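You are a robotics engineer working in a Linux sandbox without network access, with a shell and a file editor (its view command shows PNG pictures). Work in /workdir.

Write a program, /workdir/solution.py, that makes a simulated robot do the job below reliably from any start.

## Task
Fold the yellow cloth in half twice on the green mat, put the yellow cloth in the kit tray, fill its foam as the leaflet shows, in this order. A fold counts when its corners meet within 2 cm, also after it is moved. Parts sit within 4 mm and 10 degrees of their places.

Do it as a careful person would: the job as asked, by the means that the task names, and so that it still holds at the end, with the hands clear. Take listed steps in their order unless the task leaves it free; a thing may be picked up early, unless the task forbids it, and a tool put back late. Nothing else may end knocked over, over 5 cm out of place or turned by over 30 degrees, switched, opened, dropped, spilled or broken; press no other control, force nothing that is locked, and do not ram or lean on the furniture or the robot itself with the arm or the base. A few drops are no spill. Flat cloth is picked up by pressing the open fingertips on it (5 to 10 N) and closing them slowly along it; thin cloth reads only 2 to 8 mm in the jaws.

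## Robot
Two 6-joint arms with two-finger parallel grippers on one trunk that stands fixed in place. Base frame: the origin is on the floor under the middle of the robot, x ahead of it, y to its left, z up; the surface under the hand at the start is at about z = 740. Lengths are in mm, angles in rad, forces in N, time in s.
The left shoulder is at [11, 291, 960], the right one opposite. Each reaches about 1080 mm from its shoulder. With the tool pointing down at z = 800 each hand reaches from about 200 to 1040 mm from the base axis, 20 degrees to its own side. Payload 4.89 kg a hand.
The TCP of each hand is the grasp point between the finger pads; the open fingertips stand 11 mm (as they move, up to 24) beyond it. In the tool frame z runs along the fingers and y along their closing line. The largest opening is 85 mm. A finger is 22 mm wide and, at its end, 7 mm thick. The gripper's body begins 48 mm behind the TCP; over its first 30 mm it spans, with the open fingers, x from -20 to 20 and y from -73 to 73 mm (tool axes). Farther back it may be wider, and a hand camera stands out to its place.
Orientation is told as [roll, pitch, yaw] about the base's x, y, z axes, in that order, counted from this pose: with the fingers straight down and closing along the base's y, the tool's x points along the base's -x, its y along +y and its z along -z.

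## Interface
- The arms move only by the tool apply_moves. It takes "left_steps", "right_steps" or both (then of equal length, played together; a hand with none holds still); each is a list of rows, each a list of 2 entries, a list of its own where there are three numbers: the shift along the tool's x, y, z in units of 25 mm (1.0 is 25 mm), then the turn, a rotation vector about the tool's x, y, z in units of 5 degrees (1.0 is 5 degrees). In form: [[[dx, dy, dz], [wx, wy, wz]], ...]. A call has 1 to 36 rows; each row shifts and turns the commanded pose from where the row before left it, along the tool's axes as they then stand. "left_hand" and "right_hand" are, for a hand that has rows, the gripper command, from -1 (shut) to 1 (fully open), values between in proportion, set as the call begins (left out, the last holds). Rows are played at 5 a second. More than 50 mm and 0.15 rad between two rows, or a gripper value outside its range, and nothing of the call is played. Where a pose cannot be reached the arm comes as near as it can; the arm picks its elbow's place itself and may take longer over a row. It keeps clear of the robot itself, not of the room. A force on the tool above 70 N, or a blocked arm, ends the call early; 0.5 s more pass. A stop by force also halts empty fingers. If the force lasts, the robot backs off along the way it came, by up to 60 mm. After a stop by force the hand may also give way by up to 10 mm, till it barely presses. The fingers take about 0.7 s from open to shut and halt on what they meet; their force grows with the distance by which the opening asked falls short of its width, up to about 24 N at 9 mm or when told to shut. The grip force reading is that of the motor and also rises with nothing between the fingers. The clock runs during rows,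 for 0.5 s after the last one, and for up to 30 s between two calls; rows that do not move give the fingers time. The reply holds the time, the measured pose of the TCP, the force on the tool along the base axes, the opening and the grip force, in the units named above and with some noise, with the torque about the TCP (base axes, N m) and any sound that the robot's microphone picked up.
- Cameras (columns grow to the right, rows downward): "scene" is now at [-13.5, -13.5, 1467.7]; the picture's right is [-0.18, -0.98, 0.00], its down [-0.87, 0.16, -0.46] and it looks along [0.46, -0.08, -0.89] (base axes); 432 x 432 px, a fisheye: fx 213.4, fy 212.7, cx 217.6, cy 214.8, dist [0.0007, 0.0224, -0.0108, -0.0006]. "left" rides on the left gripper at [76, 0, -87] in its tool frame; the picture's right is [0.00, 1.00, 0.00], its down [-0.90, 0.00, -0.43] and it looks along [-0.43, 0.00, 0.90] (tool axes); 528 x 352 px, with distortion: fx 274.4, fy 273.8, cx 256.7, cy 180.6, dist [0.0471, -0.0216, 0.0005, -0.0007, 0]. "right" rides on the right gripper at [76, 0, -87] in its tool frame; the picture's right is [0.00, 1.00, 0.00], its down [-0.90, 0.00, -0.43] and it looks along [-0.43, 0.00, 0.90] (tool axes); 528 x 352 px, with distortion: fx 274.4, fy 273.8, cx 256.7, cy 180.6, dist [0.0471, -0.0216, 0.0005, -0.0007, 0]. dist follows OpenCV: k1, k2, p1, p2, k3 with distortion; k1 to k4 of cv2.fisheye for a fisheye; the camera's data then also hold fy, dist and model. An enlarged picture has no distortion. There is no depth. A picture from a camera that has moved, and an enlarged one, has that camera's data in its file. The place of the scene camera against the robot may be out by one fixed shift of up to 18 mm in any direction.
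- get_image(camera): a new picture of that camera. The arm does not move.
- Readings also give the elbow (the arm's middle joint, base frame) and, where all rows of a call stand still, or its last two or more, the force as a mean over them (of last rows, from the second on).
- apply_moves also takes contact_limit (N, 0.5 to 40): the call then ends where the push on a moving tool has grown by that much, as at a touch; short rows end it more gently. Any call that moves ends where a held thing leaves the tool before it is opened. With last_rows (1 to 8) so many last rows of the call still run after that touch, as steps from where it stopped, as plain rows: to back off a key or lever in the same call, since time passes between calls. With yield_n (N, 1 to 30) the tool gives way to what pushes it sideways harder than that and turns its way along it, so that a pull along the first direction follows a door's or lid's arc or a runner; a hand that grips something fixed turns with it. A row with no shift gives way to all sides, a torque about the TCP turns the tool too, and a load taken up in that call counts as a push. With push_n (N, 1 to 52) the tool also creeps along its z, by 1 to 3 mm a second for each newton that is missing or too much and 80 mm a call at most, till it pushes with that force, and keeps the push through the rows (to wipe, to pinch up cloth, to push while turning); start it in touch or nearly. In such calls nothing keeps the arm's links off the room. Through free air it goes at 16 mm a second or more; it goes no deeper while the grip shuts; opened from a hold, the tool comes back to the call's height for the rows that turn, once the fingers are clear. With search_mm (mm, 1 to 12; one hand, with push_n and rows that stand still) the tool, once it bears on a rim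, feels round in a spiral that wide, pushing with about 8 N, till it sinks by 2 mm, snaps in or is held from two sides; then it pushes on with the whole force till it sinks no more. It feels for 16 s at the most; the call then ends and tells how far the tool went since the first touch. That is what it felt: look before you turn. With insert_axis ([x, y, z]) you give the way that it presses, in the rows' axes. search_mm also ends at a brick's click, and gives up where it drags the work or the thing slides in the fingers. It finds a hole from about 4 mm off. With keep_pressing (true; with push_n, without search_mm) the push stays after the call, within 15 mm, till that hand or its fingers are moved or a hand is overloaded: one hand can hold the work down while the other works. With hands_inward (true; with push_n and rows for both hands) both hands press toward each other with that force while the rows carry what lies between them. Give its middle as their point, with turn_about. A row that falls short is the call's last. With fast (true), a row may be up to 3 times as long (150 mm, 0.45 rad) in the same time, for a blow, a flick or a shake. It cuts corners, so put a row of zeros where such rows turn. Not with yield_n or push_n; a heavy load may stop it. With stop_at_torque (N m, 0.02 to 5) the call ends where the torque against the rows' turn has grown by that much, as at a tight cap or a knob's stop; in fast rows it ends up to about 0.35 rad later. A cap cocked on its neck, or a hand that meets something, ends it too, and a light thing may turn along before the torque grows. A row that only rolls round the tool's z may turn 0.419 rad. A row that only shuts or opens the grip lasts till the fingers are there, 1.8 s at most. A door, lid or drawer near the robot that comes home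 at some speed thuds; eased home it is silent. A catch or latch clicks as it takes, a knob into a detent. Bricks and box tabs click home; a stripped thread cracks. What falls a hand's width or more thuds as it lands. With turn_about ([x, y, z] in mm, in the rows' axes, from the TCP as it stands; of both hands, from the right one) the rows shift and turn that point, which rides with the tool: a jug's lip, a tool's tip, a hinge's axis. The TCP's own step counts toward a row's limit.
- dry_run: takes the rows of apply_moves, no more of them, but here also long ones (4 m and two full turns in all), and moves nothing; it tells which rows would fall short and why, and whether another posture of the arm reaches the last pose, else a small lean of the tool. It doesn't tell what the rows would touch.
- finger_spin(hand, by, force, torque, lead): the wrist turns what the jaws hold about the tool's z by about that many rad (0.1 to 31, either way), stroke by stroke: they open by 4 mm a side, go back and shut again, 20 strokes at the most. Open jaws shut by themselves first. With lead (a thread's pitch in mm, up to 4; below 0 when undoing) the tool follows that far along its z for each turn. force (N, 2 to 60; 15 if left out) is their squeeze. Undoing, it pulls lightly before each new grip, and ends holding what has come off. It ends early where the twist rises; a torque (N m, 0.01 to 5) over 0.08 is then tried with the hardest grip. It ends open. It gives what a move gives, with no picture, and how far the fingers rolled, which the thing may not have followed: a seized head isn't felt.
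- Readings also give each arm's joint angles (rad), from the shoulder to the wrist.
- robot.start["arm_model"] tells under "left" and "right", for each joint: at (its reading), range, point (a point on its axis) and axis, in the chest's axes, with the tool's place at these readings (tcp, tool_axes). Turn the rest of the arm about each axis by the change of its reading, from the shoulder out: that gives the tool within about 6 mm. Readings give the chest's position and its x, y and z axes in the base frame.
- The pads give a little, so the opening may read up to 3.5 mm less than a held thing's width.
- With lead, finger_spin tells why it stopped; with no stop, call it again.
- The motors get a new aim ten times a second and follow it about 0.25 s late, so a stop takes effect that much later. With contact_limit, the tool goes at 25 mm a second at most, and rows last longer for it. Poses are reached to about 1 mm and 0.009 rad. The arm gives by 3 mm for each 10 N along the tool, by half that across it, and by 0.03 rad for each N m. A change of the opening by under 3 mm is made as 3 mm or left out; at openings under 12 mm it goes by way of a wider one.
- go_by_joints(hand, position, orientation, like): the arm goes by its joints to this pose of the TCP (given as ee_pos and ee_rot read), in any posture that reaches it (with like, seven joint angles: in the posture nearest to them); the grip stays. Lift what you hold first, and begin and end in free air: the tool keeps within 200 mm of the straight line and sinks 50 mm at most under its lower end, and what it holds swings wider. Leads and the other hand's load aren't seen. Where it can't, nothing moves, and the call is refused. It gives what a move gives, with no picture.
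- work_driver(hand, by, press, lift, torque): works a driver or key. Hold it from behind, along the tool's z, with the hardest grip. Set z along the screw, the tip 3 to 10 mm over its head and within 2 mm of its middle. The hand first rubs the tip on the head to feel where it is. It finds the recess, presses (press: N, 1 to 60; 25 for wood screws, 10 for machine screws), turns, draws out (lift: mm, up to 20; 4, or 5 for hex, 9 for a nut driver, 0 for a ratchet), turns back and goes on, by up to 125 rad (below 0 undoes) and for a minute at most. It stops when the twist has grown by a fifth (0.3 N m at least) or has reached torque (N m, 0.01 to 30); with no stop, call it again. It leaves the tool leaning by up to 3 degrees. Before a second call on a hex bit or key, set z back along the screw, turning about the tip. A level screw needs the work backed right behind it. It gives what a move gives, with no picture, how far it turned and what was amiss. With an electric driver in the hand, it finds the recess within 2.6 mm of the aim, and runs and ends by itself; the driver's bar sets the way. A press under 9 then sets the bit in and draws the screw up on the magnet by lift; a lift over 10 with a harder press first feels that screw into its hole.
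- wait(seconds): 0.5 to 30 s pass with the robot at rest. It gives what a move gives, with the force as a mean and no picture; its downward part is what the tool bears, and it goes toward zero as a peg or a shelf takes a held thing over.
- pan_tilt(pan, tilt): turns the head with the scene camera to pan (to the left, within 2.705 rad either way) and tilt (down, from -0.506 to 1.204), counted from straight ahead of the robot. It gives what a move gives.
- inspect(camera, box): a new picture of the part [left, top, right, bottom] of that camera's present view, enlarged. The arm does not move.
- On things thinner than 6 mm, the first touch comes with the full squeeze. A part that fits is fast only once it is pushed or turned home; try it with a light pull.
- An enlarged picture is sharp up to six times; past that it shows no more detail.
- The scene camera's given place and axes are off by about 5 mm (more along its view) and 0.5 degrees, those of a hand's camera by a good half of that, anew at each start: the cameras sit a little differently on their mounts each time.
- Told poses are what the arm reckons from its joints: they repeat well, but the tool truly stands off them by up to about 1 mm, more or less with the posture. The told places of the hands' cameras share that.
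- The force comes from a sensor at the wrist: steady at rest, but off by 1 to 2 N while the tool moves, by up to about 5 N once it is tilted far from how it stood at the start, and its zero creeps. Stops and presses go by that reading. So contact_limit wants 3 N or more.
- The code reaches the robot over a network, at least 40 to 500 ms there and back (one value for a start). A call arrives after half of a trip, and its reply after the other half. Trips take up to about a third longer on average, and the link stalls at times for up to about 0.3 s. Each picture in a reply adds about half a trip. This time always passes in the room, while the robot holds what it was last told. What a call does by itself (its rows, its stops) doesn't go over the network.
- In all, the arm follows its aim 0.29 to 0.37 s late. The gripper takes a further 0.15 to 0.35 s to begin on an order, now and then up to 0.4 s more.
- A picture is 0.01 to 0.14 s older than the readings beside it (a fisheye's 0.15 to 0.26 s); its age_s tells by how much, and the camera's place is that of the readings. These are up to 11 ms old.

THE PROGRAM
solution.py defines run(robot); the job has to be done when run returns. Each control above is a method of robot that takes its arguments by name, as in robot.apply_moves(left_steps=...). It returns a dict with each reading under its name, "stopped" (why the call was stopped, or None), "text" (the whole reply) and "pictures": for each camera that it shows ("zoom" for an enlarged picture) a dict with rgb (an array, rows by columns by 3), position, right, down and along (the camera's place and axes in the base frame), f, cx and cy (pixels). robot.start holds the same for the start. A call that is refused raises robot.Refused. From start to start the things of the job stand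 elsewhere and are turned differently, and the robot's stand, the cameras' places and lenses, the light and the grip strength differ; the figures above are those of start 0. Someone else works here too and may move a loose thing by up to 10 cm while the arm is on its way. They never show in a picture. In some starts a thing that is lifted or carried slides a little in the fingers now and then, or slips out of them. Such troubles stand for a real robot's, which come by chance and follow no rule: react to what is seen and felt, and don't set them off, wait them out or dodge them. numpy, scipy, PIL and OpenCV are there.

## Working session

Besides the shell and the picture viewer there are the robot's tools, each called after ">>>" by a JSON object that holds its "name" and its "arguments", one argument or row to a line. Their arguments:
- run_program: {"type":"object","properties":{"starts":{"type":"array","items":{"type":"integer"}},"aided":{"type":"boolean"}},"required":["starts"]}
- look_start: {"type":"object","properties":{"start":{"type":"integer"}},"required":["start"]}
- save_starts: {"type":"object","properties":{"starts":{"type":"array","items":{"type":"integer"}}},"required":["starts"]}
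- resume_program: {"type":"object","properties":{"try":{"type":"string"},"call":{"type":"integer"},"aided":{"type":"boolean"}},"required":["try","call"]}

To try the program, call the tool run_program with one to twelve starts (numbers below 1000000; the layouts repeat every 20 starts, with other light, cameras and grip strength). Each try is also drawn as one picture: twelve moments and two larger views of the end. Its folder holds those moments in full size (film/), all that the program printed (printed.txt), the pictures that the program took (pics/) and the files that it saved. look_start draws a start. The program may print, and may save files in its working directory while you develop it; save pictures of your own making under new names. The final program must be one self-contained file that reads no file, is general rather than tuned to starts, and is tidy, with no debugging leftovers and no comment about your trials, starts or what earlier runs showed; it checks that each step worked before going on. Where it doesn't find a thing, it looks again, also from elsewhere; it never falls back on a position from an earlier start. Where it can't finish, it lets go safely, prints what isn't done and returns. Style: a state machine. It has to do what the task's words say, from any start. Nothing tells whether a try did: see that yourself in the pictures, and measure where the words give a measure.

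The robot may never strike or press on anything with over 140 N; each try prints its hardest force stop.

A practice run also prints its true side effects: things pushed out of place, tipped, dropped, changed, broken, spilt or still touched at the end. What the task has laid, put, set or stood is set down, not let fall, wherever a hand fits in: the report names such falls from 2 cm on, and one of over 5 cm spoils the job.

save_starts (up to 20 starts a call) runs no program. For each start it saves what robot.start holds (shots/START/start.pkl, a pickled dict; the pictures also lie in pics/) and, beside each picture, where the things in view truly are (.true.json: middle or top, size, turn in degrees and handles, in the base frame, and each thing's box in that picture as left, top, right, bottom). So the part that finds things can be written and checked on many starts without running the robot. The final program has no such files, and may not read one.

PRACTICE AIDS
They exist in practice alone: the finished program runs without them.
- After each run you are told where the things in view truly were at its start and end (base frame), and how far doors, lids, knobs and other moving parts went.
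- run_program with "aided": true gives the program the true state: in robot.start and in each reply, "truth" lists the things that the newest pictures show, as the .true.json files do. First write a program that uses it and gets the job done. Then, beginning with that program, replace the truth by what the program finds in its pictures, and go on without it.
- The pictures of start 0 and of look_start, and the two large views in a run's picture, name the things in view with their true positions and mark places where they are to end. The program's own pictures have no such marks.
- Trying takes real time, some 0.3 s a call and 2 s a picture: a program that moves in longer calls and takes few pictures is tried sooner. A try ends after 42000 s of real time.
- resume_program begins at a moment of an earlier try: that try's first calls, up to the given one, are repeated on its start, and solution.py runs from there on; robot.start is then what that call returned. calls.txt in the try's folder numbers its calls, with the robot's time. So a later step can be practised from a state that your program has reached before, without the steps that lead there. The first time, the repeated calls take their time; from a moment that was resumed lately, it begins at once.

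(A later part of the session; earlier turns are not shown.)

```bash
cd /workdir && cat src/40_cloth*
```

```text
# ------------------------------------------------------------------- cloth

class Pair:
    """Both hands side by side on the cloth; its frame lies midway between them."""

    def __init__(self, left, right, splay=0.0, yaws=(-90.0, 90.0)):
        self.frame = Frame((left + right) / 2, bearing(left - right) - 90)
        self.half = norm(left - right) / 2
        self.splay = dict(zip(HANDS, np.broadcast_to(splay, 2)))
        self.yaws = dict(zip(HANDS, yaws))

    def space(self, half):
        """Set the hands so far from the middle, the wrists splayed where they would be too near each other."""
        self.half, self.splay = half, dict.fromkeys(HANDS, np.interp(half, (40, 90), (14, 0)))

    def poses(self, frame, height, lean=0.0):
        """The hands about a frame, at a height over the mat, the wrists leaned back."""
        poses = {}
        for hand in HANDS:
            axes = leaned(tool(frame.yaw + self.yaws[hand]), SIDE[hand] * frame.left, self.splay[hand])
            poses[hand] = at(frame.point(0, SIDE[hand] * self.half), MAT + height), leaned(axes, -frame.ahead, lean)
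        return poses

    def along(self, frame, stations):
        """The path through stations (ahead of a frame, height, lean)."""
        return [self.poses(frame.moved(ahead), height, lean) for ahead, height, lean in stations]

    def toward(self, goal, share):
        """A frame part of the way from the pair's own to another one."""
        start = self.frame
        return Frame(start.origin + share * (goal.origin - start.origin), start.yaw + share * wrap(goal.yaw - start.yaw))

    def carried(self, goal, heights, leans):
        """The path to another frame, with the heights and leans spread evenly along it."""
        return [self.poses(self.toward(goal, share), *(np.interp(share, np.linspace(0, 1, len(values)), values)
                                                       for values in (heights, leans))) for share in np.linspace(0, 1, 9)]


def to_upper_finger(axes):
    return axes[:, 1] * np.sign(axes[2, 1])


def edge_point(outline, frame, left=0.0):
    """Where the outline ends straight ahead of a frame, so far to the left."""
    local = frame.local(outline)
    near = local[np.abs(local[:, 1] - left) < 6]
    if not len(near):
        raise StepFailed("the cloth has an odd shape")
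    return frame.point(near[:, 0].max(), left)


def along_edges(outline, corner, distance):
    """The points of the outline so far from a corner, to either side."""
    start = np.roll(outline, -np.argmin(np.linalg.norm(outline - corner, axis=1)), 0)
    return np.array([side[np.argmax(np.linalg.norm(side - corner, axis=1) > distance)] for side in (start, start[::-1])])


def bluntness(outline, outward):
    """How far the outline's corner falls short of where its two edges would meet."""
    near, far = (along_edges(outline, extreme(outline, heading(outward)), distance) for distance in (45, 110))
    share = np.linalg.lstsq((far - near).T, near[1] - near[0], rcond=None)[0][0]
    return np.linalg.norm(outline - near[0] - share * (far[0] - near[0]), axis=1).min()


def top_layer_gap(plan, yaw):
    """From the outermost corner in a close view to the top layer: the largest yellow patch that no edge crosses."""
    cloth = yellow(plan.rgb) & plan.seen
    outlines = plan.outlines(cloth, 400)
    if outlines:
        grey = np.log(plan.rgb[..., :2].sum(2) + 20)
        any_edge = np.hypot(*slopes(cv2.GaussianBlur(grey, (0, 0), 2)))
        side_edge = np.abs(slopes(cv2.GaussianBlur(grey, (0, 0), 1.5, sigmaY=6))[0])
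        smooth = cloth & (any_edge < 3.5 * np.median(any_edge[cloth])) & (side_edge < 5 * np.median(side_edge[cloth]))
        tops = plan.outlines(cv2.morphologyEx(np.uint8(smooth), cv2.MORPH_OPEN, disc(31)), 200)
        if tops:
            corner = Frame(extreme(outlines[0], heading(yaw + 60)), yaw)
            SAVE(plan, "gap", [corner.origin, *tops[0][::40]])
            return np.linalg.norm(corner.local(tops[0]) * (1.2, 1), axis=1).min() - 1.5
    return np.inf


class Cloth:
    """Opening, folding and stowing the cloth."""

    MET, NEAT = 18.0, 14.5      # gaps between the corners that will do, and that need no more work
    FLAP = 48.0         # a pleat this far from the hem falls open again by its weight
    INSET = 13.0        # of a pinch from the side
    SKEW = -1.0         # of the first fold, to give the outer layer room round the second
    FREE_END = 55.0     # of the first fold beyond the right hand, for the left to take
    CORNER, NEAR_HINGE = 135.0, 26.0    # where the hands hold the first fold, from the second
    PAGE_TURN = ((6, -89, 46, 35, 3, 18), (24, -71, 70, 28, 9, 32), (55, -38, 80, 25, 15, 55), (71, -2, 75, 23, 15, 78),
                 (68, 33, 65, 25, 8, 106), (50, 57, 50, 32, 2, 140), (25, 72, 34, 42, 0, 170), (6, 82, 22, 45, 0, 180))
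    SWING = (1, 0, -2, 2, 0, -2, 2, 0, -2, 1, 0, 0, 0, 0, 0)
    LAYING = ((230, 137, 30), (180, 128, 30), (140, 118, 30), (100, 106, 30), (75, 92, 30),
              (45, 60, 30), (27, 28, 33), (16, 14, 35), (0, 12, 35))

    def __init__(self, arms, eyes, mat):
        self.arms, self.eyes, self.mat = arms, eyes, mat
        self.home = Frame((min(mat.origin[0] - 65, 675), max(mat.origin[1] - 75, 20)), mat.yaw)
        self.hang = {1: self.home.moved(-105), -1: self.home.moved(810 - self.home.origin[0])}   # by the way it is laid
        self.fold = Frame((mat.origin[0] - 145, min(mat.origin[1] - 30, 110)), mat.yaw)
        self.on_mat = mat, 215
        self.place = mat.origin
        self.outline = None
        self.trail = mat.ahead      # the side that trailed when it was last laid, and so lies open

    @property
    def hand(self):
        """The hand on the cloth's side."""
        return "left" if self.place[1] > -110 else "right"

    def look(self, distance=420.0, thickness=2.0):
        for _ in range(4):
            picture = self.eyes.look(self.hand, at(self.place, MAT), distance)
            plan = Plan(picture, self.place, 260, MAT + thickness)
            outlines = plan.outlines(yellow(plan.rgb), 5000)
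            if not outlines:
                self.place = self.eyes.survey(yellow, 5000)
                continue
            aim, self.place, self.outline = self.place, centroid(outlines[0]), outlines[0]
            if norm(self.place - aim) < 45:
                DEV("look", round(area(self.outline)), box(self.outline)[1].round(), box(self.outline)[0].yaw, TRUE())
                SAVE(plan, "look")
                return
        raise StepFailed("the cloth is not in full view")

    def check_hold(self, hands=HANDS):
        if not all(self.arms.EMPTY < self.arms.width(hand) < 14 for hand in hands):
            raise StepFailed("the cloth is not in the fingers")

    def press(self, poses, opening, force):
        """Set the open fingertips on the cloth; tells the force readings that go with that press."""
        self.arms.travel({hand: (tip + 30 * UP, axes) for hand, (tip, axes) in poses.items()}, opening, MAT + 110)
        self.arms.rest(poses, 2)
        wanted = {hand: self.arms.force(hand)[2] + force for hand in poses}
        self.arms.follow([{hand: (tip - drawn_back(opening) * UP, axes) for hand, (tip, axes) in poses.items()}], speed=100)
        if not any(self.arms.bear(wanted, opening, opening) < max(1, 0.3 * count) for count in range(14)):
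            raise StepFailed("the fingertips do not rest on the cloth")
        DEV("  pressed", {h: round(self.arms.tip(h)[2] - MAT + drawn_back(opening), 1) for h in poses})
        return wanted

    def tighten(self, hands):
        """Jaws that have halted on loose cloth squeeze fully only on a new order."""
        slack = [hand for hand in hands if self.arms.squeeze(hand) < 15]
        if slack:
            self.arms.rest(slack, 1, 3.1)
            self.arms.rest(slack, 1, 0)

    def shut(self, hands):
        self.arms.rest(hands, 1, 0)
        self.tighten(hands)

    def pinch(self, poses, openings, force=3.5):
        """Pinch up the top layer, closing the pressed fingertips step by step; a hand that misses tries the next opening."""
        for opening in openings:
            wanted = self.press(poses, opening, force)
            steps = [*np.linspace(opening, 14, round((opening - 14) / 9) + 1), 0]
            for before, after in zip(steps, steps[1:]):
                self.arms.bear(wanted, before, after)
            self.arms.nudge(dict.fromkeys(poses, 1.5 * UP))
            self.tighten(poses)
            DEV("  take", {h: (self.arms.width(h), self.arms.squeeze(h)) for h in poses}, TRUE())
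            poses = {hand: pose for hand, pose in poses.items() if self.arms.width(hand) < self.arms.EMPTY}
            if not poses:
                return
        raise StepFailed("the fingers did not catch the cloth")

    def let_go(self, hands=HANDS):
        """Open the jaws at once, so that the pleat in them springs out, and leave upward."""
        self.arms.rest(hands, 5, 70)
        self.arms.follow([{hand: self.arms.body.raised(hand, *self.arms.poses()[hand], MAT + 70) for hand in hands}], speed=120)

    def set_down(self):
        """Lay whatever the fingers still hold aloft on the mat, trailing, and let it go."""
        hands = [hand for hand in HANDS if self.arms.EMPTY < self.arms.width(hand) < 14 and self.arms.tip(hand)[2] > MAT + 30]
        if hands:
            for hand in set(HANDS) - set(hands):
                self.arms.shift([hand], vec(0, 40 * SIDE[hand], 20))
                self.arms.travel({hand: self.arms.PARK[hand]})
            middle = np.mean([self.arms.tip(hand) for hand in hands], 0)
            onward = 1 if middle[0] < self.home.origin[0] else -1
            points = at(self.home.origin, max(middle[2], MAT + 60)), at(self.home.point(130 * onward, 0), MAT + 15)
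            self.arms.follow([{hand: (self.arms.tip(hand) + point - middle, self.arms.axes(hand)) for hand in hands}
                              for point in points], speed=120)
            self.place, self.trail = self.home.origin, -onward * self.home.ahead
        self.let_go()

    def corners(self, outward, fan=45.0):
        return [extreme(self.outline, heading(outward + turn)) for turn in (fan, -fan)]

    def draw_near(self):
        """Drag the cloth by its near end toward the robot, till both hands reach its far end."""
        way = unit(vec(200, 0) - self.place)
        near = self.outline[self.outline @ way > (self.outline @ way).max() - 70].mean(0) - 8 * way
        ends = list(zip(HANDS, self.corners(0)))
        pull = next((pull for pull in range(0, 250, 10)
                     if all(self.arms.body.reaches(hand, at(end + pull * way, MAT + 130), tool()) for hand, end in ends)), 250) + 40
        self.pinch({"left": (at(near, MAT + 8), tool())}, (60, 70, 80))
        self.arms.follow([{"left": (at(near + run * way, MAT + 17), tool())} for run in (0, pull)], speed=140)
        self.let_go(["left"])
        self.place, self.trail = self.place + pull * way, -way

    def drag(self, spots, way, distance, opening=30):
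        """Draw the cloth along under pressed fingertips; what is tucked under on the trailing side rolls out."""
        self.press({hand: (at(spot, MAT + 3), tool(wrap(bearing(way), 180))) for hand, spot in spots.items()}, opening, 6)
        self.arms.shift(spots, at(distance * way, 0), speed=70, push_n=7)
        DEV("  dragged", [self.arms.force(h) for h in spots], TRUE())
        self.arms.nudge(dict.fromkeys(spots, 30 * UP), opening + 4)
        self.place = self.place + distance * way

    def smooth(self):
        """Drag the laid cloth by its near edge, and then by its left edge unless it is flat already."""
        self.look()
        out, size = box(self.outline, 180)
        if self.trail @ out.ahead < 0 or size[1] < 0.85 * CLOTH or area(self.outline) < 0.6 * CLOTH ** 2:
            return
        right, left = self.corners(out.yaw)
        corner = Frame(left, out.yaw)
        self.drag({hand: edge_point(self.outline, corner, run) - 28 * out.ahead
                   for hand, run in zip(HANDS, (42, max(corner.local(right)[1] - 45, 205)))}, out.ahead, 135)
        self.look()
        if not self.lies_open(8):
            out = box(self.outline, 90)[0]
            self.drag({"left": edge_point(self.outline, out, -10) - 24 * out.ahead}, out.ahead, 120, 78)

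    def lies_open(self, blunt=15):
        frame, size = box(self.outline)
        diagonals = sum(np.ptp(self.outline @ heading(frame.yaw + turn)) for turn in (45, -45))
        if area(self.outline) < 0.93 * CLOTH ** 2 or any(abs(size - CLOTH) > 14) or diagonals < 2.66 * CLOTH:
            return False
        DEV("  diagonals", diagonals, [round(bluntness(self.outline, frame.yaw + turn)) for turn in (45, 135, 225, 315)])
        return all(bluntness(self.outline, frame.yaw + turn) < blunt for turn in (45, 135, 225, 315))

    def lift_plans(self, corners):
        """Ways to take two corners and hang the cloth over the mat: (grips, pair, direction to lay it, path)."""
        for ends, yaws in product(sorted((corners, corners[::-1]), key=lambda ends: -ends[0][1]),
                                  ((-90, 90), (90, 90), (-90, -90))):
            inward = unit(self.place - (ends[0] + ends[1]) / 2)
            sides = [unit(extreme(along_edges(self.outline, corner, 60), inward) - corner) for corner in ends]
            spots = [corner + self.FLAP * side + self.INSET * left_of(side) * np.sign(left_of(side) @ (self.place - corner))
                     for corner, side in zip(ends, sides)]
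            pair = Pair(*spots, yaws=yaws)
            pair.space(pair.half)
            onward = -np.sign(pair.frame.ahead @ inward)
            grips = {hand: (at(spot, MAT + 4), leaned(tool(bearing(-onward * side) + pair.yaws[hand]),
                                                      SIDE[hand] * pair.frame.left, pair.splay[hand]))
                     for hand, spot, side in zip(HANDS, spots, sides)}
            start = {hand: (tip + 60 * UP, axes) for hand, (tip, axes) in grips.items()}
            pair.frame = pair.frame.moved(-40 * onward)
            path = pair.carried(self.hang[onward], (120, 215, 275, 290), (0, 0 if onward > 0 else 22))
            if self.arms.body.gap(start) > 2 * self.arms.LEAST_GAP and self.arms.can_follow(path, start, 10):
                yield grips, pair, onward, path

    def shake_out(self):
        """Lift the cloth by the ends of the edge that trailed, let it hang taut and lay it down trailing."""
        for _ in range(3):
            plan = next(self.lift_plans(self.corners(box(self.outline, bearing(self.trail))[0].yaw, 50)), None)
            if plan:
                break
            self.draw_near()
            self.look()
        else:
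            raise StepFailed("the hands do not both reach the cloth")
        grips, pair, onward, path = plan
        self.pinch(grips, (50, 56, 62))
        self.arms.follow(path)
        hang, lean = self.hang[onward], 0 if onward > 0 else 22
        pair.space(145)
        self.arms.follow([pair.poses(hang, 290, lean)], speed=20, contact_limit=3)
        pair.space(norm(self.arms.tip("left") - self.arms.tip("right")) / 2 - 1)
        DEV("  gap", round(2 * pair.half + 2), onward, [self.arms.width(h) for h in HANDS], TRUE())
        self.arms.follow([pair.poses(hang.moved(onward * run), height, lean if height > 180 else 10) for run, height in
                          ((-15, 255), (30, 212), (160, 75), (240, 28), (320, 10))], speed=150)
        self.arms.rest(HANDS, 4, 26)
        self.arms.follow([pair.poses(hang.moved(onward * run), height, 10) for run, height in ((365, 16), (365, 60))], speed=90)
        self.place, self.trail = hang.point(onward * 215, 0), -onward * hang.ahead

    def hang_and_lay(self, pair, goal):
        """Let the held cloth hang and swing, so that its layers line up, and lay it down trailing."""
        self.arms.nudge(dict.fromkeys(HANDS, at(20 * pair.frame.ahead, 0)), shares=self.SWING)
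        self.arms.follow(pair.carried(goal.moved(235), (175, 147), (10, 30)), speed=150)
        self.arms.rest(HANDS, 2)
        DEV("  hangs", [self.arms.width(h) for h in HANDS], TRUE())
        self.check_hold()
        self.arms.follow(pair.along(goal, self.LAYING), speed=90)
        DEV("  laid", TRUE())
        self.place, self.trail = goal.point(60, 0), goal.ahead

    def fold_once(self):
        """Lift the middle line till both halves hang together and lay them down; both hands keep their hold."""
        frame = box(self.outline)[0]
        middle = Pair(*((edge_point(self.outline, frame, left) + edge_point(self.outline, frame.moved(0, 0, 180), -left)) / 2
                        for left in (90, -90))).frame.moved(0, 0, self.SKEW)
        sides, insets = (middle.moved(0, 0, 90), middle.moved(0, 0, -90)), (self.INSET, self.FREE_END)
        pair = Pair(*(edge_point(self.outline, side) - inset * side.ahead for side, inset in zip(sides, insets)), yaws=(-90, -90))
        self.pinch(pair.poses(pair.frame, 2), (39, 42, 45), 5)
        self.arms.follow([pair.poses(pair.frame, 20), pair.poses(pair.frame, 175, 10)], speed=110)
        self.hang_and_lay(pair, self.fold.moved(0, (insets[1] - insets[0]) / 2))

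    def on_fold(self, hand, ahead, left, height, lean=45.0, aside=0.0, turn=0.0):
        """A hand's pose about the middle of the first fold, with its wrist leaned back and aside to the left."""
        axes = leaned(tool(self.fold.yaw - 90 + turn), self.fold.left, aside)
        return {hand: (at(self.fold.point(ahead, left), MAT + height), leaned(axes, -self.fold.ahead, lean))}

    def gape(self, hands, opening, next_opening):
        """Open or close leaned jaws so that the lower finger stays in its place."""
        openings = np.linspace(opening, next_opening, int(abs(next_opening - opening) / 18) + 2)
        for before, after in zip(openings, openings[1:]):
            self.arms.nudge({hand: (after - before) / 2 * to_upper_finger(self.arms.axes(hand))
                             + (drawn_back(after) - drawn_back(before)) * self.arms.axes(hand)[:, 2] for hand in hands}, after)

    def fold_twice(self):
        """The right hand turns its half over like a page and hands its end to the left, which presses both ends together."""
        self.gape(["left"], 3, 14)
        self.arms.follow([self.on_fold("left", 3, self.CORNER, 12, aside=34)], speed=60)
        self.gape(["left"], 14, 66)
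        self.arms.follow([self.on_fold("right", *station) for station in self.PAGE_TURN], speed=110)
        self.arms.follow([self.on_fold("right", 5, 104, 18, turn=180)], speed=60)
        self.check_hold(["right"])
        SHOT("over")
        self.gape(["left"], 66, 14)
        self.shut(["left"])
        DEV("  met", [self.arms.width(h) for h in HANDS], TRUE())
        self.check_hold()

    def square_up(self):
        """The right hand runs along its edge to the second fold, and both lay the cloth down anew."""
        self.arms.rest(["right"], 1, 14)
        self.arms.follow([self.on_fold("right", 3, left, 14, turn=180) for left in (85, self.NEAR_HINGE)], speed=50)
        self.shut(["right"])
        self.regrip(self.on_fold("left", 3, self.CORNER, 11, aside=12))
        DEV("  zipped", [self.arms.width(h) for h in HANDS], TRUE())
        SHOT("zipped")
        pair = Pair(self.fold.point(0, self.CORNER), self.fold.point(0, self.NEAR_HINGE), (12, 0))
        goal, pair.frame = pair.frame, pair.frame.moved(110)
        self.arms.follow(pair.along(goal, ((10, 40, 40), (50, 110, 30), (110, 175, 10))), speed=110)
        self.hang_and_lay(pair, goal)

    def regrip(self, poses):
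        self.arms.rest(poses, 1, 12)
        self.arms.follow([poses], speed=50)
        self.shut(poses)
        self.check_hold(poses)

    def leave(self):
        """Let the folded cloth go, with its held corner bent up a little, so that a finger gets under it again."""
        self.arms.rest(["right"], 1, 14)
        self.arms.follow([self.on_fold("right", *station, 35, turn=180) for station in ((-2, 38, 14), (-25, 38, 45), (-40, -40, 70))], speed=60)
        self.regrip(self.on_fold("left", -5, self.CORNER, 11, 35))
        self.arms.follow([self.on_fold("left", 2, self.CORNER, 8, 0), self.on_fold("left", 6, self.CORNER, 7, -20)], speed=60)
        self.arms.rest(["left"], 1, 16)
        self.arms.shift(["left"], 30 * UP, speed=60)

    def check_folded(self, within):
        """See that the cloth makes a square of half its side, inside a (frame, half size)."""
        self.look(300, 4)
        size = box(self.outline)[1]
        if any(abs(size - CLOTH / 2 - 5) > 16) or area(self.outline) < 0.88 * size.prod():
            raise StepFailed("the cloth does not lie folded")
        if np.abs(within[0].local(self.outline)).max() > within[1]:
            raise StepFailed("the cloth is not in its place")

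    def open_corner(self):
        """The frame at the folded cloth's corner where its own four corners meet."""
        yaw = box(self.outline, bearing(self.trail))[0].yaw
        return Frame(self.corners(yaw, 55)[0], yaw)

    def corner_gap(self):
        corner = self.open_corner()
        middle = at(corner.point(-22, -24), MAT + 3)
        self.eyes.aim(self.hand, middle, 230, corner.yaw - 80, 30)
        gap = top_layer_gap(Plan(self.eyes.close_up(self.hand, middle), middle, 42, middle[2], 0.2), corner.yaw)
        DEV("  gap seen", gap, TRUE())
        return gap

    def draw_top(self, length):
        """With one fingertip beside the open corner as a stop, draw the top layer toward it with the other."""
        side, opening = self.open_corner().moved(-14, 0, 90), 48 + length
        axes = leaned(tool(side.yaw - 112), heading(side.yaw - 22), 4)
        stop = at(edge_point(self.outline, side) + 5 * side.ahead, MAT + 1.8)
        tip = stop + opening / 2 * to_upper_finger(axes) + drawn_back(opening) * axes[:, 2]
        self.arms.travel({self.hand: (tip + 35 * UP, axes)}, opening, MAT + 60)
        self.arms.follow([{self.hand: (tip, axes)}], speed=25, contact_limit=4)
        self.gape([self.hand], opening, opening - length)
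        DEV("  drawn", length, self.arms.force(self.hand), TRUE())
        self.arms.nudge({self.hand: 35 * UP})

    def even_out(self, within):
        """Bring the corners of the folded cloth together, and see that they meet."""
        self.check_folded(within)
        gap = self.corner_gap()
        for limit in (self.NEAT, self.MET, self.MET):
            if gap > limit:
                self.draw_top(min(gap, 28))
                self.check_folded(within)
                gap = self.corner_gap()
        if gap > self.MET:
            raise StepFailed("the cloth's corners do not meet")

    def scoop(self):
        """Turn the first fold up with a fingertip of each hand, go down behind it and shut the jaws."""
        def lower_finger_at(ahead, height, lean=8.0):
            return {hand: (tip + opening / 2 * to_upper_finger(axes) + drawn_back(opening) * axes[:, 2] + error[hand] * UP, axes)
                    for hand, (tip, axes) in pair.poses(pair.frame.moved(ahead), height, lean).items()}

        frame = box(self.outline, bearing(-self.trail))[0]
        right, left = (frame.local(corner)[1] for corner in self.corners(frame.yaw, 60))
        pair = Pair(edge_point(self.outline, frame, left + 17), edge_point(self.outline, frame, right - 26), (0, 10))
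        opening, error = 66, dict.fromkeys(HANDS, 0)
        self.press(lower_finger_at(-7, 2 + drawn_back(opening)), opening, 2.5)
        error = {hand: max(self.arms.tip(hand)[2] - tip[2], -1) for hand, (tip, _) in lower_finger_at(-7, 1).items()}
        for stations in ([(-7, 2.5)], [(4, 2)], [(7, 9), (12.5, 14)], [(12.5, 2.5)], [(12, 4.5, 28)]):
            self.arms.follow([lower_finger_at(*station) for station in stations], speed=25)
        self.gape(HANDS, opening, 14)
        self.shut(HANDS)
        SHOT("shut")
        DEV("  shut", [self.arms.width(h) for h in HANDS], TRUE())
        return pair

    def holds_all_layers(self, pair):
        """Whether both hands hold the cloth and none of it has stayed on the mat under the left one."""
        behind = [[at(pair.frame.point(ahead, pair.half - right), MAT) for ahead in range(4, 24)] for right in range(-10, 40)]
        rgb, seen = sample(self.eyes.picture("left"), behind)
        DEV("  behind", yellow(rgb).mean(), seen.mean(), [self.arms.width(h) for h in HANDS])
        return (yellow(rgb) & seen).mean() < 0.1 and min(map(self.arms.width, HANDS)) > self.arms.EMPTY

    def lift_folded(self):
        """Take the folded cloth by its first fold. A top half that comes alone is put back so that the other one shows."""
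        self.check_folded(self.on_mat)
        for _ in range(4):
            pair = self.scoop()
            with suppress(HoldLost):
                self.arms.follow([pair.poses(pair.frame.moved(32), 45, 30)], speed=80)
            if self.holds_all_layers(pair):
                return pair
            self.arms.follow([pair.poses(pair.frame.moved(17), 9, 28)], speed=60)
            self.arms.rest(HANDS, 1, 18)
            self.arms.follow(pair.along(pair.frame, ((-5, 14, 28), (-15, 50, 28))), speed=60)
            self.even_out(self.on_mat)
        raise StepFailed("the fingers do not get under the folded cloth")

    def stow(self, bay):
        """Draw the folded cloth over the foam into the tray."""
        pair = self.lift_folded()
        pair.frame = pair.frame.moved(80)
        self.arms.follow(pair.carried(bay.moved(170), (175, 200, 200, 185), (20, 45)), speed=120)
        self.arms.rest(HANDS, 2)
        DEV("  hangs", [self.arms.width(h) for h in HANDS], TRUE())
        self.check_hold()
        self.arms.follow(pair.along(bay, ((170, 170, 45), (130, 160, 42), (95, 143, 38), (60, 112, 35), (-5, 52, 25),
                                          (-40, 25, 12), (-53, 11, 4), (-65, 10, 0))), speed=70)
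        self.arms.rest(HANDS, 1, 18)
        self.arms.shift(HANDS, 50 * UP, speed=60)
        self.place, self.trail = bay.origin, bay.ahead

    def fetch(self):
        """Bring the cloth back to the mat if it is at the tray, taking it lightly by its middle."""
        self.look()
        if self.mat.local(self.place)[1] > -230:
            return
        for height in (6, 3.5, 2):
            tip = at(self.place, MAT + height - drawn_back(60))
            self.arms.travel({self.hand: (tip + 50 * UP, tool())}, 60)
            self.arms.follow([{self.hand: (tip, tool())}], speed=25, contact_limit=4)
            for before, after in ((60, 45), (45, 30), (30, 14), (14, 0)):
                self.arms.nudge({self.hand: (drawn_back(before) - drawn_back(after)) * UP}, after)
            self.tighten([self.hand])
            if self.arms.width(self.hand) > self.arms.EMPTY:
                self.arms.follow([{self.hand: self.arms.body.raised(self.hand, at(spot, 0), tool(), MAT + 270)}
                                  for spot in (self.place, self.hang[1].origin)], speed=150)
                self.set_down()
                return self.look()
            self.look()
        raise StepFailed("the fingers did not catch the cloth")
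```

```bash
cd /workdir && cat src/10_geometry.py src/20_motion.py
```

```text
"""Fold the yellow cloth twice, lay it in the kit tray and fill the tray's foam.

Lengths are in mm and angles in degrees. A pose is (tip, axes): the point between
the shut fingertips and the tool's axes, both in the base frame.
"""
from collections import Counter, namedtuple
from contextlib import suppress
from itertools import product

import cv2
import numpy as np
from scipy.optimize import least_squares
from scipy.spatial.transform import Rotation

HANDS = ("left", "right")
SIDE = {"left": 1.0, "right": -1.0}
UP = np.array([0.0, 0.0, 1.0])
TOOL_DOWN = np.diag([-1.0, 1.0, -1.0])
FULL_OPEN = 85.0
TIP = 24.0              # shut fingertips beyond the TCP
ROW_TIME = 0.2
MAX_ROWS = 36
STILL = [[0, 0, 0], [0, 0, 0]]
STIFFNESS = 3.3         # of the arm along the tool, N/mm

TABLE = 740.0
MAT = TABLE + 4
FOAM = TABLE + 30
CLOTH = 300.0           # side of the open cloth
HOVER = TABLE + 120     # fingertips stand over everything on the table from here up
CLEAR = TABLE + 170     # and travel at this height


class StepFailed(Exception):
    """A step did not work out."""


class HoldLost(StepFailed):
    """What the fingers held has left them."""


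# ---------------------------------------------------------------- geometry

def vec(*values):
    return np.array(values, float)


def at(point, z):
    return vec(point[0], point[1], z)


def norm(v):
    return float(np.linalg.norm(v))


def unit(v):
    return np.asarray(v, float) / max(norm(v), 1e-9)


def heading(degrees):
    return vec(np.cos(np.radians(degrees)), np.sin(np.radians(degrees)))


def bearing(v):
    return float(np.degrees(np.arctan2(v[1], v[0])))


def left_of(v):
    return vec(-v[1], v[0])


def wrap(angle, period=360.0):
    return (angle + period / 2) % period - period / 2


def tool(yaw=0.0, pitch=0.0):
    """Tool axes; with no yaw the hand camera is on the robot's side of the fingers."""
    return Rotation.from_euler("yz", [pitch, yaw], degrees=True).as_matrix() @ TOOL_DOWN


def leaned(axes, toward, degrees):
    """Tool axes with the wrist leaned over in a level direction."""
    return Rotation.from_rotvec(at(left_of(unit(toward)), 0) * np.radians(degrees)).as_matrix() @ axes


def room(balls, others):
    """The least room between two sets of balls, each in rows of x, y, z, radius."""
    return (np.linalg.norm(balls[:, None, :3] - others[:, :3], axis=2) - balls[:, None, 3] - others[:, 3]).min()


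class Frame:
    """A place on the table with a direction ahead."""

    def __init__(self, origin, yaw):
        self.origin, self.yaw = np.asarray(origin, float), yaw
        self.ahead, self.left = heading(yaw), heading(yaw + 90)

    def point(self, ahead, left):
        return self.origin + ahead * self.ahead + left * self.left

    def moved(self, ahead, left=0.0, turn=0.0):
        return Frame(self.point(ahead, left), self.yaw + turn)

    def local(self, points):
        return (points - self.origin) @ np.stack([self.ahead, self.left], 1)


def area(outline):
    return cv2.contourArea(outline.astype(np.float32))


def centroid(outline):
    moments = cv2.moments(outline.astype(np.float32))
    return vec(moments["m10"], moments["m01"]) / moments["m00"]


def extreme(outline, direction):
    return outline[np.argmax(outline @ direction)]


def box(outline, yaw=0.0):
    """The smallest rectangle round an outline: its frame, turned nearest to yaw, and its size."""
    centre, _, angle = cv2.minAreaRect(outline.astype(np.float32))
    frame = Frame(centre, yaw + wrap(angle - yaw, 90))
    return frame, np.ptp(frame.local(outline), axis=0)


# ------------------------------------------------------------------ motion

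def drawn_back(opening):
    """How far the fingertips stand behind their shut place."""
    return 13 * (max(opening - 12, 0) / (FULL_OPEN - 12)) ** 2.15


class Body:
    """Where the arms' links are for a pose of the tool."""

    def __init__(self, start):
        model = start["arm_model"]
        self.base = {hand: vec(*model[hand]["point"][0]) + start["chest position"] for hand in HANDS}
        point, axis, tcp = (np.array(model["left"][key]) for key in ("point", "axis", "tcp"))
        self.upper_arm = norm(np.cross(point[3] - point[1], axis[1]))
        self.forearm = norm(point[4] - point[3])
        self.offset = abs((tcp - point[0]) @ axis[1])
        self.wrist = abs((point[6] - point[5]) @ axis[5])
        self.hand = abs((tcp - point[5]) @ axis[6]) + TIP
        self.wall = -np.inf     # y of the wall on the right, once it has been seen

    def swing(self, hand, tip, axes):
        """The direction in which the arm points."""
        out = (tip - self.hand * axes[:, 2] - self.base[hand])[:2]
        return bearing(out) + SIDE[hand] * np.degrees(np.arcsin(min(1.0, self.offset / norm(out))))

    def joints(self, hand, tip, axes):
        """The three wrist joints from the hand inward, and the elbow."""
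        across = at(heading(self.swing(hand, tip, axes) + 90), 0)
        top = tip - self.hand * axes[:, 2]
        middle = top - self.wrist * unit(np.cross(axes[:, 2], across))
        inner = middle + SIDE[hand] * self.offset * across
        span = inner - self.base[hand]
        along = (self.upper_arm ** 2 - self.forearm ** 2 + span @ span) / (2 * norm(span))
        rise = np.sqrt(max(self.upper_arm ** 2 - along ** 2, 0.0))
        return top, middle, inner, self.base[hand] + along * unit(span) + rise * np.cross(unit(span), across)

    def numbers(self, hand, tip, axes):
        """A pose as x, y, z, the yaw within the wrist's range, and the lean toward x and y."""
        lean = unit(-axes[:2, 2]) * np.degrees(np.arccos(min(1.0, -axes[2, 2])))
        yaw = bearing(-leaned(axes, lean, -norm(lean))[:2, 0])
        swing = self.swing(hand, tip, axes)
        return vec(*tip, swing + wrap(yaw - swing), *lean)

    @staticmethod
    def pose(numbers):
        return numbers[:3], leaned(tool(numbers[3]), numbers[4:], norm(numbers[4:]))

    def slack(self, hand, tip, axes):
        """How much farther the arm could stretch."""
        return self.upper_arm + self.forearm - 3 - norm(self.joints(hand, tip, axes)[2] - self.base[hand])

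    def reaches(self, hand, tip, axes, margin=10.0):
        twist = self.numbers(hand, tip, axes)[3] - self.swing(hand, tip, axes)
        before_trunk = self.joints(hand, tip, axes)[1][0] - 115
        return min(self.slack(hand, tip, axes), 175 - abs(twist), before_trunk) > margin

    def raised(self, hand, tip, axes, height):
        """A pose lifted to a height at least, and drawn in where that is too far for the arm."""
        tip = at(tip, max(tip[2], height))
        return tip + min(self.slack(hand, tip, axes) - 8, 0) * at(heading(self.swing(hand, tip, axes)), 0), axes

    def balls(self, hand, tip, axes):
        """Rows of x, y, z, radius that cover the arm from the elbow to the fingers."""
        top, middle, inner, elbow = self.joints(hand, tip, axes)
        links = [(tip - 190 * axes[:, 2], top - 20 * axes[:, 2]), (top, middle + 20 * unit(middle - top)),
                 (middle + 20 * unit(middle - inner), inner + 20 * unit(inner - middle)), (inner, elbow)]
        balls = [[*p, 56.0] for a, b in links for p in np.linspace(a, b, int(norm(b - a) / 25) + 2)]
        for x, y, z, radius in ((0, 0, 134, 42), (70, 0, 119, 35), (0, -48, 89, 25), (0, 48, 89, 25), (0, 0, 45, 17)):
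            balls.append([*(tip + axes @ vec(x, y, -z)), radius])
        return np.array(balls)

    def gap(self, poses):
        """The least room that the arms have to each other and to the wall."""
        left, right = (self.balls(hand, *poses[hand]) for hand in HANDS)
        return min(room(left, right), (right[:, 1] - right[:, 3]).min() - self.wall)


class Arms:
    """Moves given in the base frame, played as the robot's rows. A path is a list of {hand: pose}."""

    LEAST_GAP = 8.0
    EMPTY = 0.8         # shut jaws read less than this with nothing in them
    PARK = {hand: (vec(520, 340 * SIDE[hand] + 50, CLEAR + 60), tool(-40 * SIDE[hand])) for hand in HANDS}

    def __init__(self, robot):
        self.robot = robot
        self.reading = robot.start
        self.body = Body(robot.start)

    def axes(self, hand):
        return Rotation.from_euler("xyz", self.reading[hand + "_ee_rot"]).as_matrix() @ TOOL_DOWN

    def tip(self, hand):
        return self.reading[hand + "_ee_pos"] + TIP * self.axes(hand)[:, 2]

    def poses(self):
        return {hand: (self.tip(hand), self.axes(hand)) for hand in HANDS}

    def width(self, hand):
        return self.reading[hand + "_width"]

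    def squeeze(self, hand):
        return self.reading[hand + "_grasp_force"]

    def force(self, hand):
        return vec(*self.reading[hand + "_contact_force"])

    def trace(self, path, speed=220.0, turn_rate=35.0, start=None):
        """Both hands' poses row by row, from where they are along a path, eased in and out."""
        stops = [start or self.poses()]
        for poses in path:
            stops.append({**stops[-1], **poses})
        numbers = np.array([[self.body.numbers(hand, *stop[hand]) for hand in HANDS] for stop in stops])
        legs = np.diff(numbers, axis=0)
        times = np.maximum(np.linalg.norm(legs[..., :3], axis=2) / speed,
                           np.linalg.norm(legs[..., 3:], axis=2) / turn_rate).max(1) + 1e-4
        count = 1
        while True:
            pace = np.minimum(1.0, 0.4 * np.minimum(np.arange(count) + 1, count - np.arange(count)))
            if pace.sum() * ROW_TIME >= times.sum():
                break
            count += 1
        marks = np.interp(np.cumsum(pace) / pace.sum() * times.sum(), [0, *np.cumsum(times)], range(len(stops)))
        trace = [stops[0]]
        for mark in marks:
            leg = min(int(mark), len(legs) - 1)
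            trace.append(dict(zip(HANDS, map(self.body.pose, numbers[leg] + (mark - leg) * legs[leg]))))
        return trace

    def is_free(self, trace):
        gaps = [self.body.gap(poses) for poses in trace]
        return min(gaps) > min(self.LEAST_GAP, gaps[0] - 3)

    def play(self, rows, opening=None, **options):
        """Play rows. A stop is told if the call asked for one, and fails the step otherwise."""
        grips = {} if opening is None else {hand + "_hand": 2 * opening / FULL_OPEN - 1 for hand in rows}
        for first in range(0, max(map(len, rows.values())), MAX_ROWS):
            steps = {hand + "_steps": rows[hand][first:first + MAX_ROWS] for hand in rows}
            self.reading = self.robot.apply_moves(**steps, **grips, **options)
            if "out of reach" in self.reading["text"]:
                raise StepFailed("a pose is out of reach")
            if self.reading["stopped"]:
                if "left the tool" in self.reading["stopped"]:
                    raise HoldLost(self.reading["stopped"])
                if not options:
                    raise StepFailed(self.reading["stopped"])
                break
        return self.reading["stopped"]

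    @staticmethod
    def row(before, after):
        (tip, axes), (new_tip, new_axes) = before, after
        shift = axes.T @ (new_tip - tip - TIP * (new_axes - axes)[:, 2])
        turn = Rotation.from_matrix(axes.T @ new_axes).as_rotvec(degrees=True)
        return [(shift / 25).tolist(), (turn / 5).tolist()]

    def follow(self, path, speed=220.0, opening=None, **options):
        """Move along a path; a stop for a lost hold ends the move only where jaws have come to be empty."""
        trace = self.trace(path, speed)
        if not self.is_free(trace):
            raise StepFailed("the arms have no room")
        hands = [hand for hand in HANDS if any(hand in poses for poses in path)]
        holding = [hand for hand in hands if self.width(hand) > self.EMPTY]
        while len(trace) > 1:
            rows = {hand: [self.row(before[hand], after[hand]) for before, after in zip(trace, trace[1:])] for hand in hands}
            try:
                return self.play(rows, opening, **options)
            except HoldLost:
                if opening is None and any(self.width(hand) < self.EMPTY for hand in holding):
                    raise
            reached = np.argmin([sum(norm(poses[hand][0] - self.tip(hand)) for hand in hands) for poses in trace])
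            trace = [self.poses(), *trace[reached + 1:]]

    def shift(self, hands, offset, **options):
        return self.follow([{hand: (self.tip(hand) + offset, self.axes(hand)) for hand in hands}], **options)

    def rest(self, hands, rows, opening=None):
        with suppress(HoldLost):
            self.play({hand: [STILL] * rows for hand in hands}, opening)

    def nudge(self, offsets, opening=None, shares=(1, 0, 0)):
        """Shift each hand a little, row by row, and wait for steady readings."""
        rows = {hand: [[(share * self.axes(hand).T @ offset / 25).tolist(), [0, 0, 0]] for share in shares]
                for hand, offset in offsets.items()}
        with suppress(HoldLost):
            self.play(rows, opening)

    def bear(self, wanted, opening, next_opening):
        """Close fingertips a little and even out their press to the forces wanted; tells how far off it is then."""
        def excess(hand):
            return self.force(hand)[2] - wanted[hand]

        growth = drawn_back(opening) - drawn_back(next_opening)
        self.nudge({hand: (growth + excess(hand) / STIFFNESS) * UP for hand in wanted}, next_opening)
        return max(abs(excess(hand)) for hand in wanted)

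    def can_stand(self, hand, tip, axes):
        """Whether a hand can come down to a pose while the other one is parked."""
        return (self.body.reaches(hand, at(tip, max(tip[2], CLEAR)), axes)
                and self.body.gap({**self.PARK, hand: (tip, axes)}) > self.LEAST_GAP + 4)

    def can_follow(self, path, start=None, margin=0.0):
        trace = self.trace(path, start=start)
        return self.is_free(trace) and all(self.body.reaches(hand, *poses[hand], margin) for poses in trace for hand in path[-1])

    def travel(self, goals, opening=None, height=CLEAR):
        """Up, across and down to the goals, by a wider way where the arms would meet."""
        def raised(poses, aside=0.0):
            return {hand: self.body.raised(hand, poses[hand][0] + aside * vec(-1, SIDE[hand], 0), poses[hand][1], height)
                    for hand in goals}

        now = self.poses()
        one_first = ([{hand: pose}] for hand, pose in raised(goals).items())
        for way in ([], [raised(now, 60), raised(goals, 60)], *one_first, [self.PARK]):
            path = [raised(now), *way, raised(goals), goals]
            if self.can_follow(path):
                break
        self.follow(path, opening=opening)
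```

```bash
cd /workdir && cat src/30_eyes.py src/60_job.py; cat dev/build.sh; cat dev/gaps.py; cat dev/r.sh
```

```text
# ----------------------------------------------------------------- cameras

def project(picture, points):
    """Pixels of base-frame points."""
    ray = np.asarray(points, float) - picture["position"]
    depth = ray @ picture["along"]
    ahead = depth > 1
    depth = np.where(ahead, depth, 1.0)
    x, y = ray @ picture["right"] / depth, ray @ picture["down"] / depth
    if picture.get("model") == "fisheye":
        radius = np.hypot(x, y) + 1e-9
        angle = np.arctan(radius)
        gain = angle * np.polyval([*picture["dist"][::-1], 1.0], angle ** 2) / radius
        x, y = x * gain, y * gain
    elif "dist" in picture:
        k1, k2, p1, p2, k3 = picture["dist"]
        r2 = np.minimum(x * x + y * y, 2.0)
        gain = np.polyval([k3, k2, k1, 1.0], r2)
        x, y = (x * gain + 2 * p1 * x * y + p2 * (r2 + 2 * x * x),
                y * gain + p1 * (r2 + 2 * y * y) + 2 * p2 * x * y)
    column = np.where(ahead, picture["cx"] + picture["f"] * x, -1e4)
    return np.stack([column, picture["cy"] + picture.get("fy", picture["f"]) * y], -1)


def sample(picture, points):
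    """The colours that a picture shows at a grid of base-frame points, and which of them it shows at all."""
    pixels = project(picture, points).astype(np.float32)
    height, width = picture["rgb"].shape[:2]
    seen = ((pixels >= 0) & (pixels <= (width - 1, height - 1))).all(-1)
    if "fingers" in picture:
        aside, below = picture["fingers"] * picture["f"]
        seen &= (np.abs(pixels[..., 0] - picture["cx"]) < aside) | (pixels[..., 1] - picture["cy"] < below)
    return cv2.remap(picture["rgb"].astype(np.float32), pixels, None, cv2.INTER_LINEAR), seen


class Plan:
    """A picture redrawn to scale on a level plane: rows run along x, columns along y."""

    def __init__(self, picture, centre, half, z, step=1.0):
        self.step = step
        self.origin = np.asarray(centre[:2], float) - half
        line = np.arange(int(2 * half / step) + 1) * step
        grid = np.broadcast_arrays(self.origin[0] + line[:, None], self.origin[1] + line[None, :], z)
        self.rgb, self.seen = sample(picture, np.stack(grid, -1))

    def points(self, cells):
        """Base-frame x, y of (column, row) cells."""
        return self.origin + np.asarray(cells, float).reshape(-1, 2)[:, ::-1] * self.step

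    def outlines(self, mask, least_area):
        """Outlines of a mask's patches, the largest first."""
        contours, _ = cv2.findContours(mask.astype(np.uint8), cv2.RETR_EXTERNAL, cv2.CHAIN_APPROX_NONE)
        outlines = sorted(map(self.points, contours), key=area, reverse=True)
        return [outline for outline in outlines if area(outline) > least_area]


def channels(rgb, blur=1.0):
    return cv2.split(cv2.GaussianBlur(rgb.astype(np.float32), (0, 0), blur) + 1)


def slopes(image):
    return [cv2.Sobel(image, cv2.CV_32F, order, 1 - order, scale=0.125) for order in (1, 0)]


def disc(diameter):
    return cv2.getStructuringElement(cv2.MORPH_ELLIPSE, (diameter, diameter))


def yellow(rgb):
    r, g, b = channels(rgb)
    return (r > 0.85 * g) & (r < 1.55 * g) & (b < 0.66 * g) & (g > 25)


def mat_green(rgb):
    r, g, b = channels(rgb, 2.0)
    return (g > 1.3 * r) & (g > 1.05 * b) & (g > 25)


def tray_dark(rgb):
    r, g, b = channels(rgb, 2.0)
    dark = (g < 0.6 * np.percentile(g, 90)) & (g > 2) & (np.maximum(g, b) < 1.45 * r)
    return cv2.morphologyEx(np.uint8(dark & ~mat_green(rgb)), cv2.MORPH_OPEN, disc(75))


class Eyes:
    """Pictures, those of the hand cameras corrected for how each sits on its mount."""

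    CAMERA = vec(76, 0, -87 - TIP)      # from the fingertips, in the tool's axes
    SIGHT = unit(vec(-0.26, 0, 0.97))   # the middle of what it sees past the fingers
    FINGERS = vec(0.33, 0.15)           # open, they hide what is farther aside and down, in focal lengths

    def __init__(self, robot, arms):
        self.robot, self.arms = robot, arms
        self.mount = {hand: np.zeros(6) for hand in HANDS}

    @staticmethod
    def view_axes(picture):
        return np.stack([picture[key] for key in ("right", "down", "along")], 1)

    def corrected(self, picture, mount):
        axes = self.view_axes(picture)
        right, down, along = (axes @ Rotation.from_rotvec(mount[3:], degrees=True).as_matrix()).T
        return dict(picture, position=picture["position"] + axes @ mount[:3], right=right, down=down, along=along)

    def picture(self, hand):
        return self.corrected(self.robot.get_image(camera=hand)["pictures"][hand], self.mount[hand])

    def aim(self, hand, point, distance, yaw=0.0, slant=0.0):
        """Aim a camera at a point from as near that slant as the hand gets, with the other hand away."""
        for lean, toward in product(range(0, 50, 5), ((self.arms.body.base[hand] - point)[:2], heading(90))):
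            axes = leaned(tool(yaw, 15 - slant), toward, lean)
            tip = point - axes @ (self.CAMERA + distance * self.SIGHT)
            tip[2] = max(tip[2], HOVER)
            if self.arms.can_stand(hand, tip, axes):
                break
        self.arms.travel({**self.arms.PARK, hand: (tip, axes)}, FULL_OPEN)
        self.arms.rest([hand], 1)

    def look(self, hand, point, distance, yaw=0.0, slant=0.0):
        self.aim(hand, point, distance, yaw, slant)
        return dict(self.picture(hand), fingers=self.FINGERS)

    def close_up(self, hand, point):
        """An enlarged picture round a point."""
        middle, half = project(self.picture(hand), point), vec(63, 42)
        reply = self.robot.inspect(camera=hand, box=np.concatenate([middle - half, middle + half]).astype(int).tolist())
        return self.corrected(reply["pictures"]["zoom"], self.mount[hand])

    def survey(self, colour, least_area, near=(700, 0)):
        """The middle of the nearest patch of a colour on the table, found with the head camera."""
        self.arms.travel(self.arms.PARK)
        for pan, tilt in ((0.0, 0.9), (0.5, 0.8), (-0.5, 0.8)):
            self.robot.pan_tilt(pan=pan, tilt=tilt)
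            plan = Plan(self.robot.get_image(camera="scene")["pictures"]["scene"], vec(700, 0), 520, MAT, 2.0)
            middles = [centroid(cv2.convexHull(np.float32(outline))) for outline in plan.outlines(colour(plan.rgb), least_area)]
            if middles:
                return min(middles, key=lambda middle: norm(middle - near))
        raise StepFailed(f"nothing {colour.__name__.replace('_', ' ')} is in sight")

    def find_mat(self, place):
        for shift in (vec(-50, 0), vec(-90, 40), vec(-10, -40)):
            plan = Plan(self.look("left", at(place + shift, MAT), 430), place, 360, MAT, 2.0)
            patches = plan.outlines(mat_green(plan.rgb), 3000)
            if patches:
                mat, size = box(np.concatenate(patches))
                if size.min() > 1.2 * CLOTH:
                    return mat
        raise StepFailed("the mat's edges are not in sight")

    def calibrate(self, hand, spot):
        """Find the mount's error that makes the mat's lines agree in pictures from several sides."""
        self.mount[hand] = np.zeros(6)
        views = []
        for yaw, pitch, height in ((-120, 0, 110), (-60, 20, 210), (0, -10, 110), (60, 10, 130)):
            pose = at(spot, MAT + height), tool(SIDE[hand] * yaw, pitch)
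            self.arms.travel({**self.arms.PARK, hand: pose}, 0, MAT + 110 if views else CLEAR)
            self.arms.rest([hand], 1)
            picture = self.picture(hand)
            plan = Plan(picture, spot, 220, MAT, 0.5)
            views.append((picture, plan.points(self.crossings(plan))))

        def on_mat(picture, points, mount):
            new = self.corrected(picture, mount)
            rays = np.insert(points, 2, MAT, 1) - picture["position"]
            rays = rays @ self.view_axes(picture) @ self.view_axes(new).T
            return (new["position"] + rays * (MAT - new["position"][2]) / rays[:, 2:])[:, :2]

        pairs = [(i, j, np.argwhere(np.linalg.norm(views[i][1][:, None] - views[j][1], axis=2) < 22))
                 for i in range(len(views)) for j in range(i)]

        def misfit(mount):
            points = [on_mat(*view, mount) for view in views]
            errors = [points[i][match[:, 0]] - points[j][match[:, 1]] for i, j, match in pairs]
            return np.concatenate([np.concatenate(errors).ravel(), mount[:3] / 15, mount[3:] / 1.5])

        fit = least_squares(misfit, least_squares(misfit, np.zeros(6), loss="soft_l1").x, loss="cauchy", f_scale=0.3)
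        DEV("calibrate", hand, fit.x.round(2).tolist(), len(fit.fun), np.sum(np.abs(fit.fun) < 0.5), np.median(np.abs(fit.fun)).round(3))
        if np.sum(np.abs(fit.fun) < 0.5) < 40:
            raise StepFailed(f"the {hand} camera sees too little of the mat")
        self.mount[hand] = fit.x

    @staticmethod
    def crossings(plan):
        """The cells where the mat's lines cross."""
        grey = np.log(plan.rgb.sum(2) + 10)
        lines = cv2.GaussianBlur(grey, (0, 0), 3)
        xx, xy, yy = (cv2.Sobel(lines, cv2.CV_32F, 2 - order, order) for order in range(3))
        peak = -(xx + yy) / 2 - np.hypot((xx - yy) / 2, xy)
        on_mat = cv2.erode(mat_green(plan.rgb).astype(np.uint8), np.ones((31, 31)), borderValue=0) > 0
        tops = (peak == cv2.dilate(peak, np.ones((81, 81)))) & on_mat
        cells = []
        for row, column in np.argwhere(tops & (peak > 0.4 * np.max(peak[tops], initial=0))):
            near = lines[row - 1:row + 2, column - 1:column + 2]
            slope = vec(near[1, 2] - near[1, 0], near[2, 1] - near[0, 1]) / 2
            bend = vec(near[1, 2] + near[1, 0], near[2, 1] + near[0, 1]) - 2 * near[1, 1]
            cells.append(vec(column, row) - slope / bend)
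        return cells


# ----------------------------------------------------------- state machine

State = namedtuple("State", "next on_failure visits result")

# Each state is a method of Job. It fails by raising, and may name another next state.
STATES = {
    "survey": State("inspect", "survey", 3, "finding the mat and the tray"),
    "release": State("inspect", "release", 12, None),
    "inspect": State("shake_out", "release", 30, None),
    "shake_out": State("smooth", "release", 22, None),
    "smooth": State("inspect", "release", 22, "opening the cloth"),
    "fold_once": State("fold_twice", "release", 6, "the first fold"),
    "fold_twice": State("stow", "release", 6, "the second fold"),
    "stow": State("fill", "release", 4, "putting the cloth in the tray"),
    "fill": State("check", "fill", 16, "filling the foam"),
    "check": State(None, "check", 4, "the last check"),
}


class Job:
    def __init__(self, robot):
        self.arms = Arms(robot)
        self.eyes = Eyes(robot, self.arms)
        self.kit = Kit(self.arms, self.eyes)
        self.cloth = None

    def survey(self):
        mat = self.eyes.find_mat(self.eyes.survey(mat_green, 40000))
        self.eyes.calibrate("left", mat.point(-90, -50))
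        self.eyes.calibrate("right", mat.point(-100, -150))
        self.cloth = Cloth(self.arms, self.eyes, self.eyes.find_mat(mat.origin))
        DEV("mat", self.cloth.mat.origin, self.cloth.mat.yaw)
        self.kit.find_tray(mat)

    def release(self):
        self.cloth.set_down()

    def inspect(self):
        self.cloth.fetch()
        if self.cloth.lies_open():
            return "fold_once"

    def shake_out(self):
        self.cloth.shake_out()

    def smooth(self):
        self.cloth.smooth()

    def fold_once(self):
        self.cloth.fold_once()

    def fold_twice(self):
        self.cloth.fold_twice()
        self.cloth.square_up()
        self.cloth.leave()
        self.cloth.even_out(self.cloth.on_mat)

    def stow(self):
        self.kit.measure_tray()
        self.cloth.stow(self.kit.bay)
        self.kit.measure_tray()
        self.cloth.even_out((self.kit.bay, 106))

    def fill(self):
        for part in PARTS:
            if part not in self.kit.seated:
                self.kit.put_in(part)

    def check(self):
        view = self.kit.measure_tray()
        self.kit.seated = [part for part in PARTS if self.kit.shows_seated(view, part)]
        if len(self.kit.seated) < len(PARTS):
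            return "fill"
        self.cloth.place = self.kit.bay.origin
        self.cloth.even_out((self.kit.bay, 106))

    def withdraw(self):
        """Put down what the hands hold and take them clear."""
        if self.cloth:
            self.cloth.set_down()
        self.arms.travel(self.arms.PARK, FULL_OPEN)

    def report(self, state):
        names = list(STATES)
        for name in names[names.index(state):]:
            if STATES[name].result:
                print("Not done:", STATES[name].result)
        for part in PARTS:
            if part not in self.kit.seated:
                print("Not in the foam:", part.name)


def run(robot):
    job, state, visits = Job(robot), "survey", Counter()
    while state and visits[state] < STATES[state].visits:
        visits[state] += 1
        DEV("STATE", state, TRUE())
        try:
            state = getattr(job, state)() or STATES[state].next
        except (StepFailed, robot.Refused) as trouble:
            print(f"{state}: {trouble}")
            DEV("FAIL", state, trouble)
            state = STATES[state].on_failure
    with suppress(StepFailed, robot.Refused):
        job.withdraw()
    if state:
        job.report(state)
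    else:
        print("The kit is packed.")
#!/bin/bash
# build.sh dev -> with logging; build.sh final -> stripped
cd /workdir
if [ "$1" = final ]; then cat src/*.py | grep -vE '^\s*(DEV|SAVE|SHOT)\(' > solution.py; else cat src/*.py ${2:+dev/x.py dev/$2.py} dev/wrap.py > solution.py; fi
python3 -c "import solution" && echo built $1 $2 $(wc -l < solution.py)
# corner gaps at the end of aided runs: max of all pairs (3D), fold pairs
import sys,glob,re,numpy as np
for g in sys.argv[1:]:
  for d in sorted(glob.glob(f'runs/{g}*')):
    C=[l for l in open(d+'/log.txt') if l.startswith('     C ')]
    if not C: continue
    c=np.array(eval(C[-1].split()[1])); n=lambda i,j,k=3:round(float(np.linalg.norm((c[i]-c[j])[:k])))
    print(d[5:],'all3d',max(n(i,j) for i in range(4) for j in range(4)),'all2d',max(n(i,j,2) for i in range(4) for j in range(4)),'fold1',n(0,3),n(1,2),'fold2',n(0,1),n(2,3),'rel',(c[1:]-c[0]).tolist())
#!/bin/bash
# compact res of runs matching the args
for g in "$@"; do for d in $(ls -d runs/${g}* | sort -V); do echo "== ${d#runs/}"; grep -v "${X:-pressed}" $d/res.txt | sed -e "s/'left': //; s/'right': //; s/\],\[/ /g; s/,7\([4-9][0-9]\)/,\1/g; s/ top 7/ t/; s/array//g" | tr -d "[]{}()" | tr -s ' ' | cut -c1-130; done; done
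```

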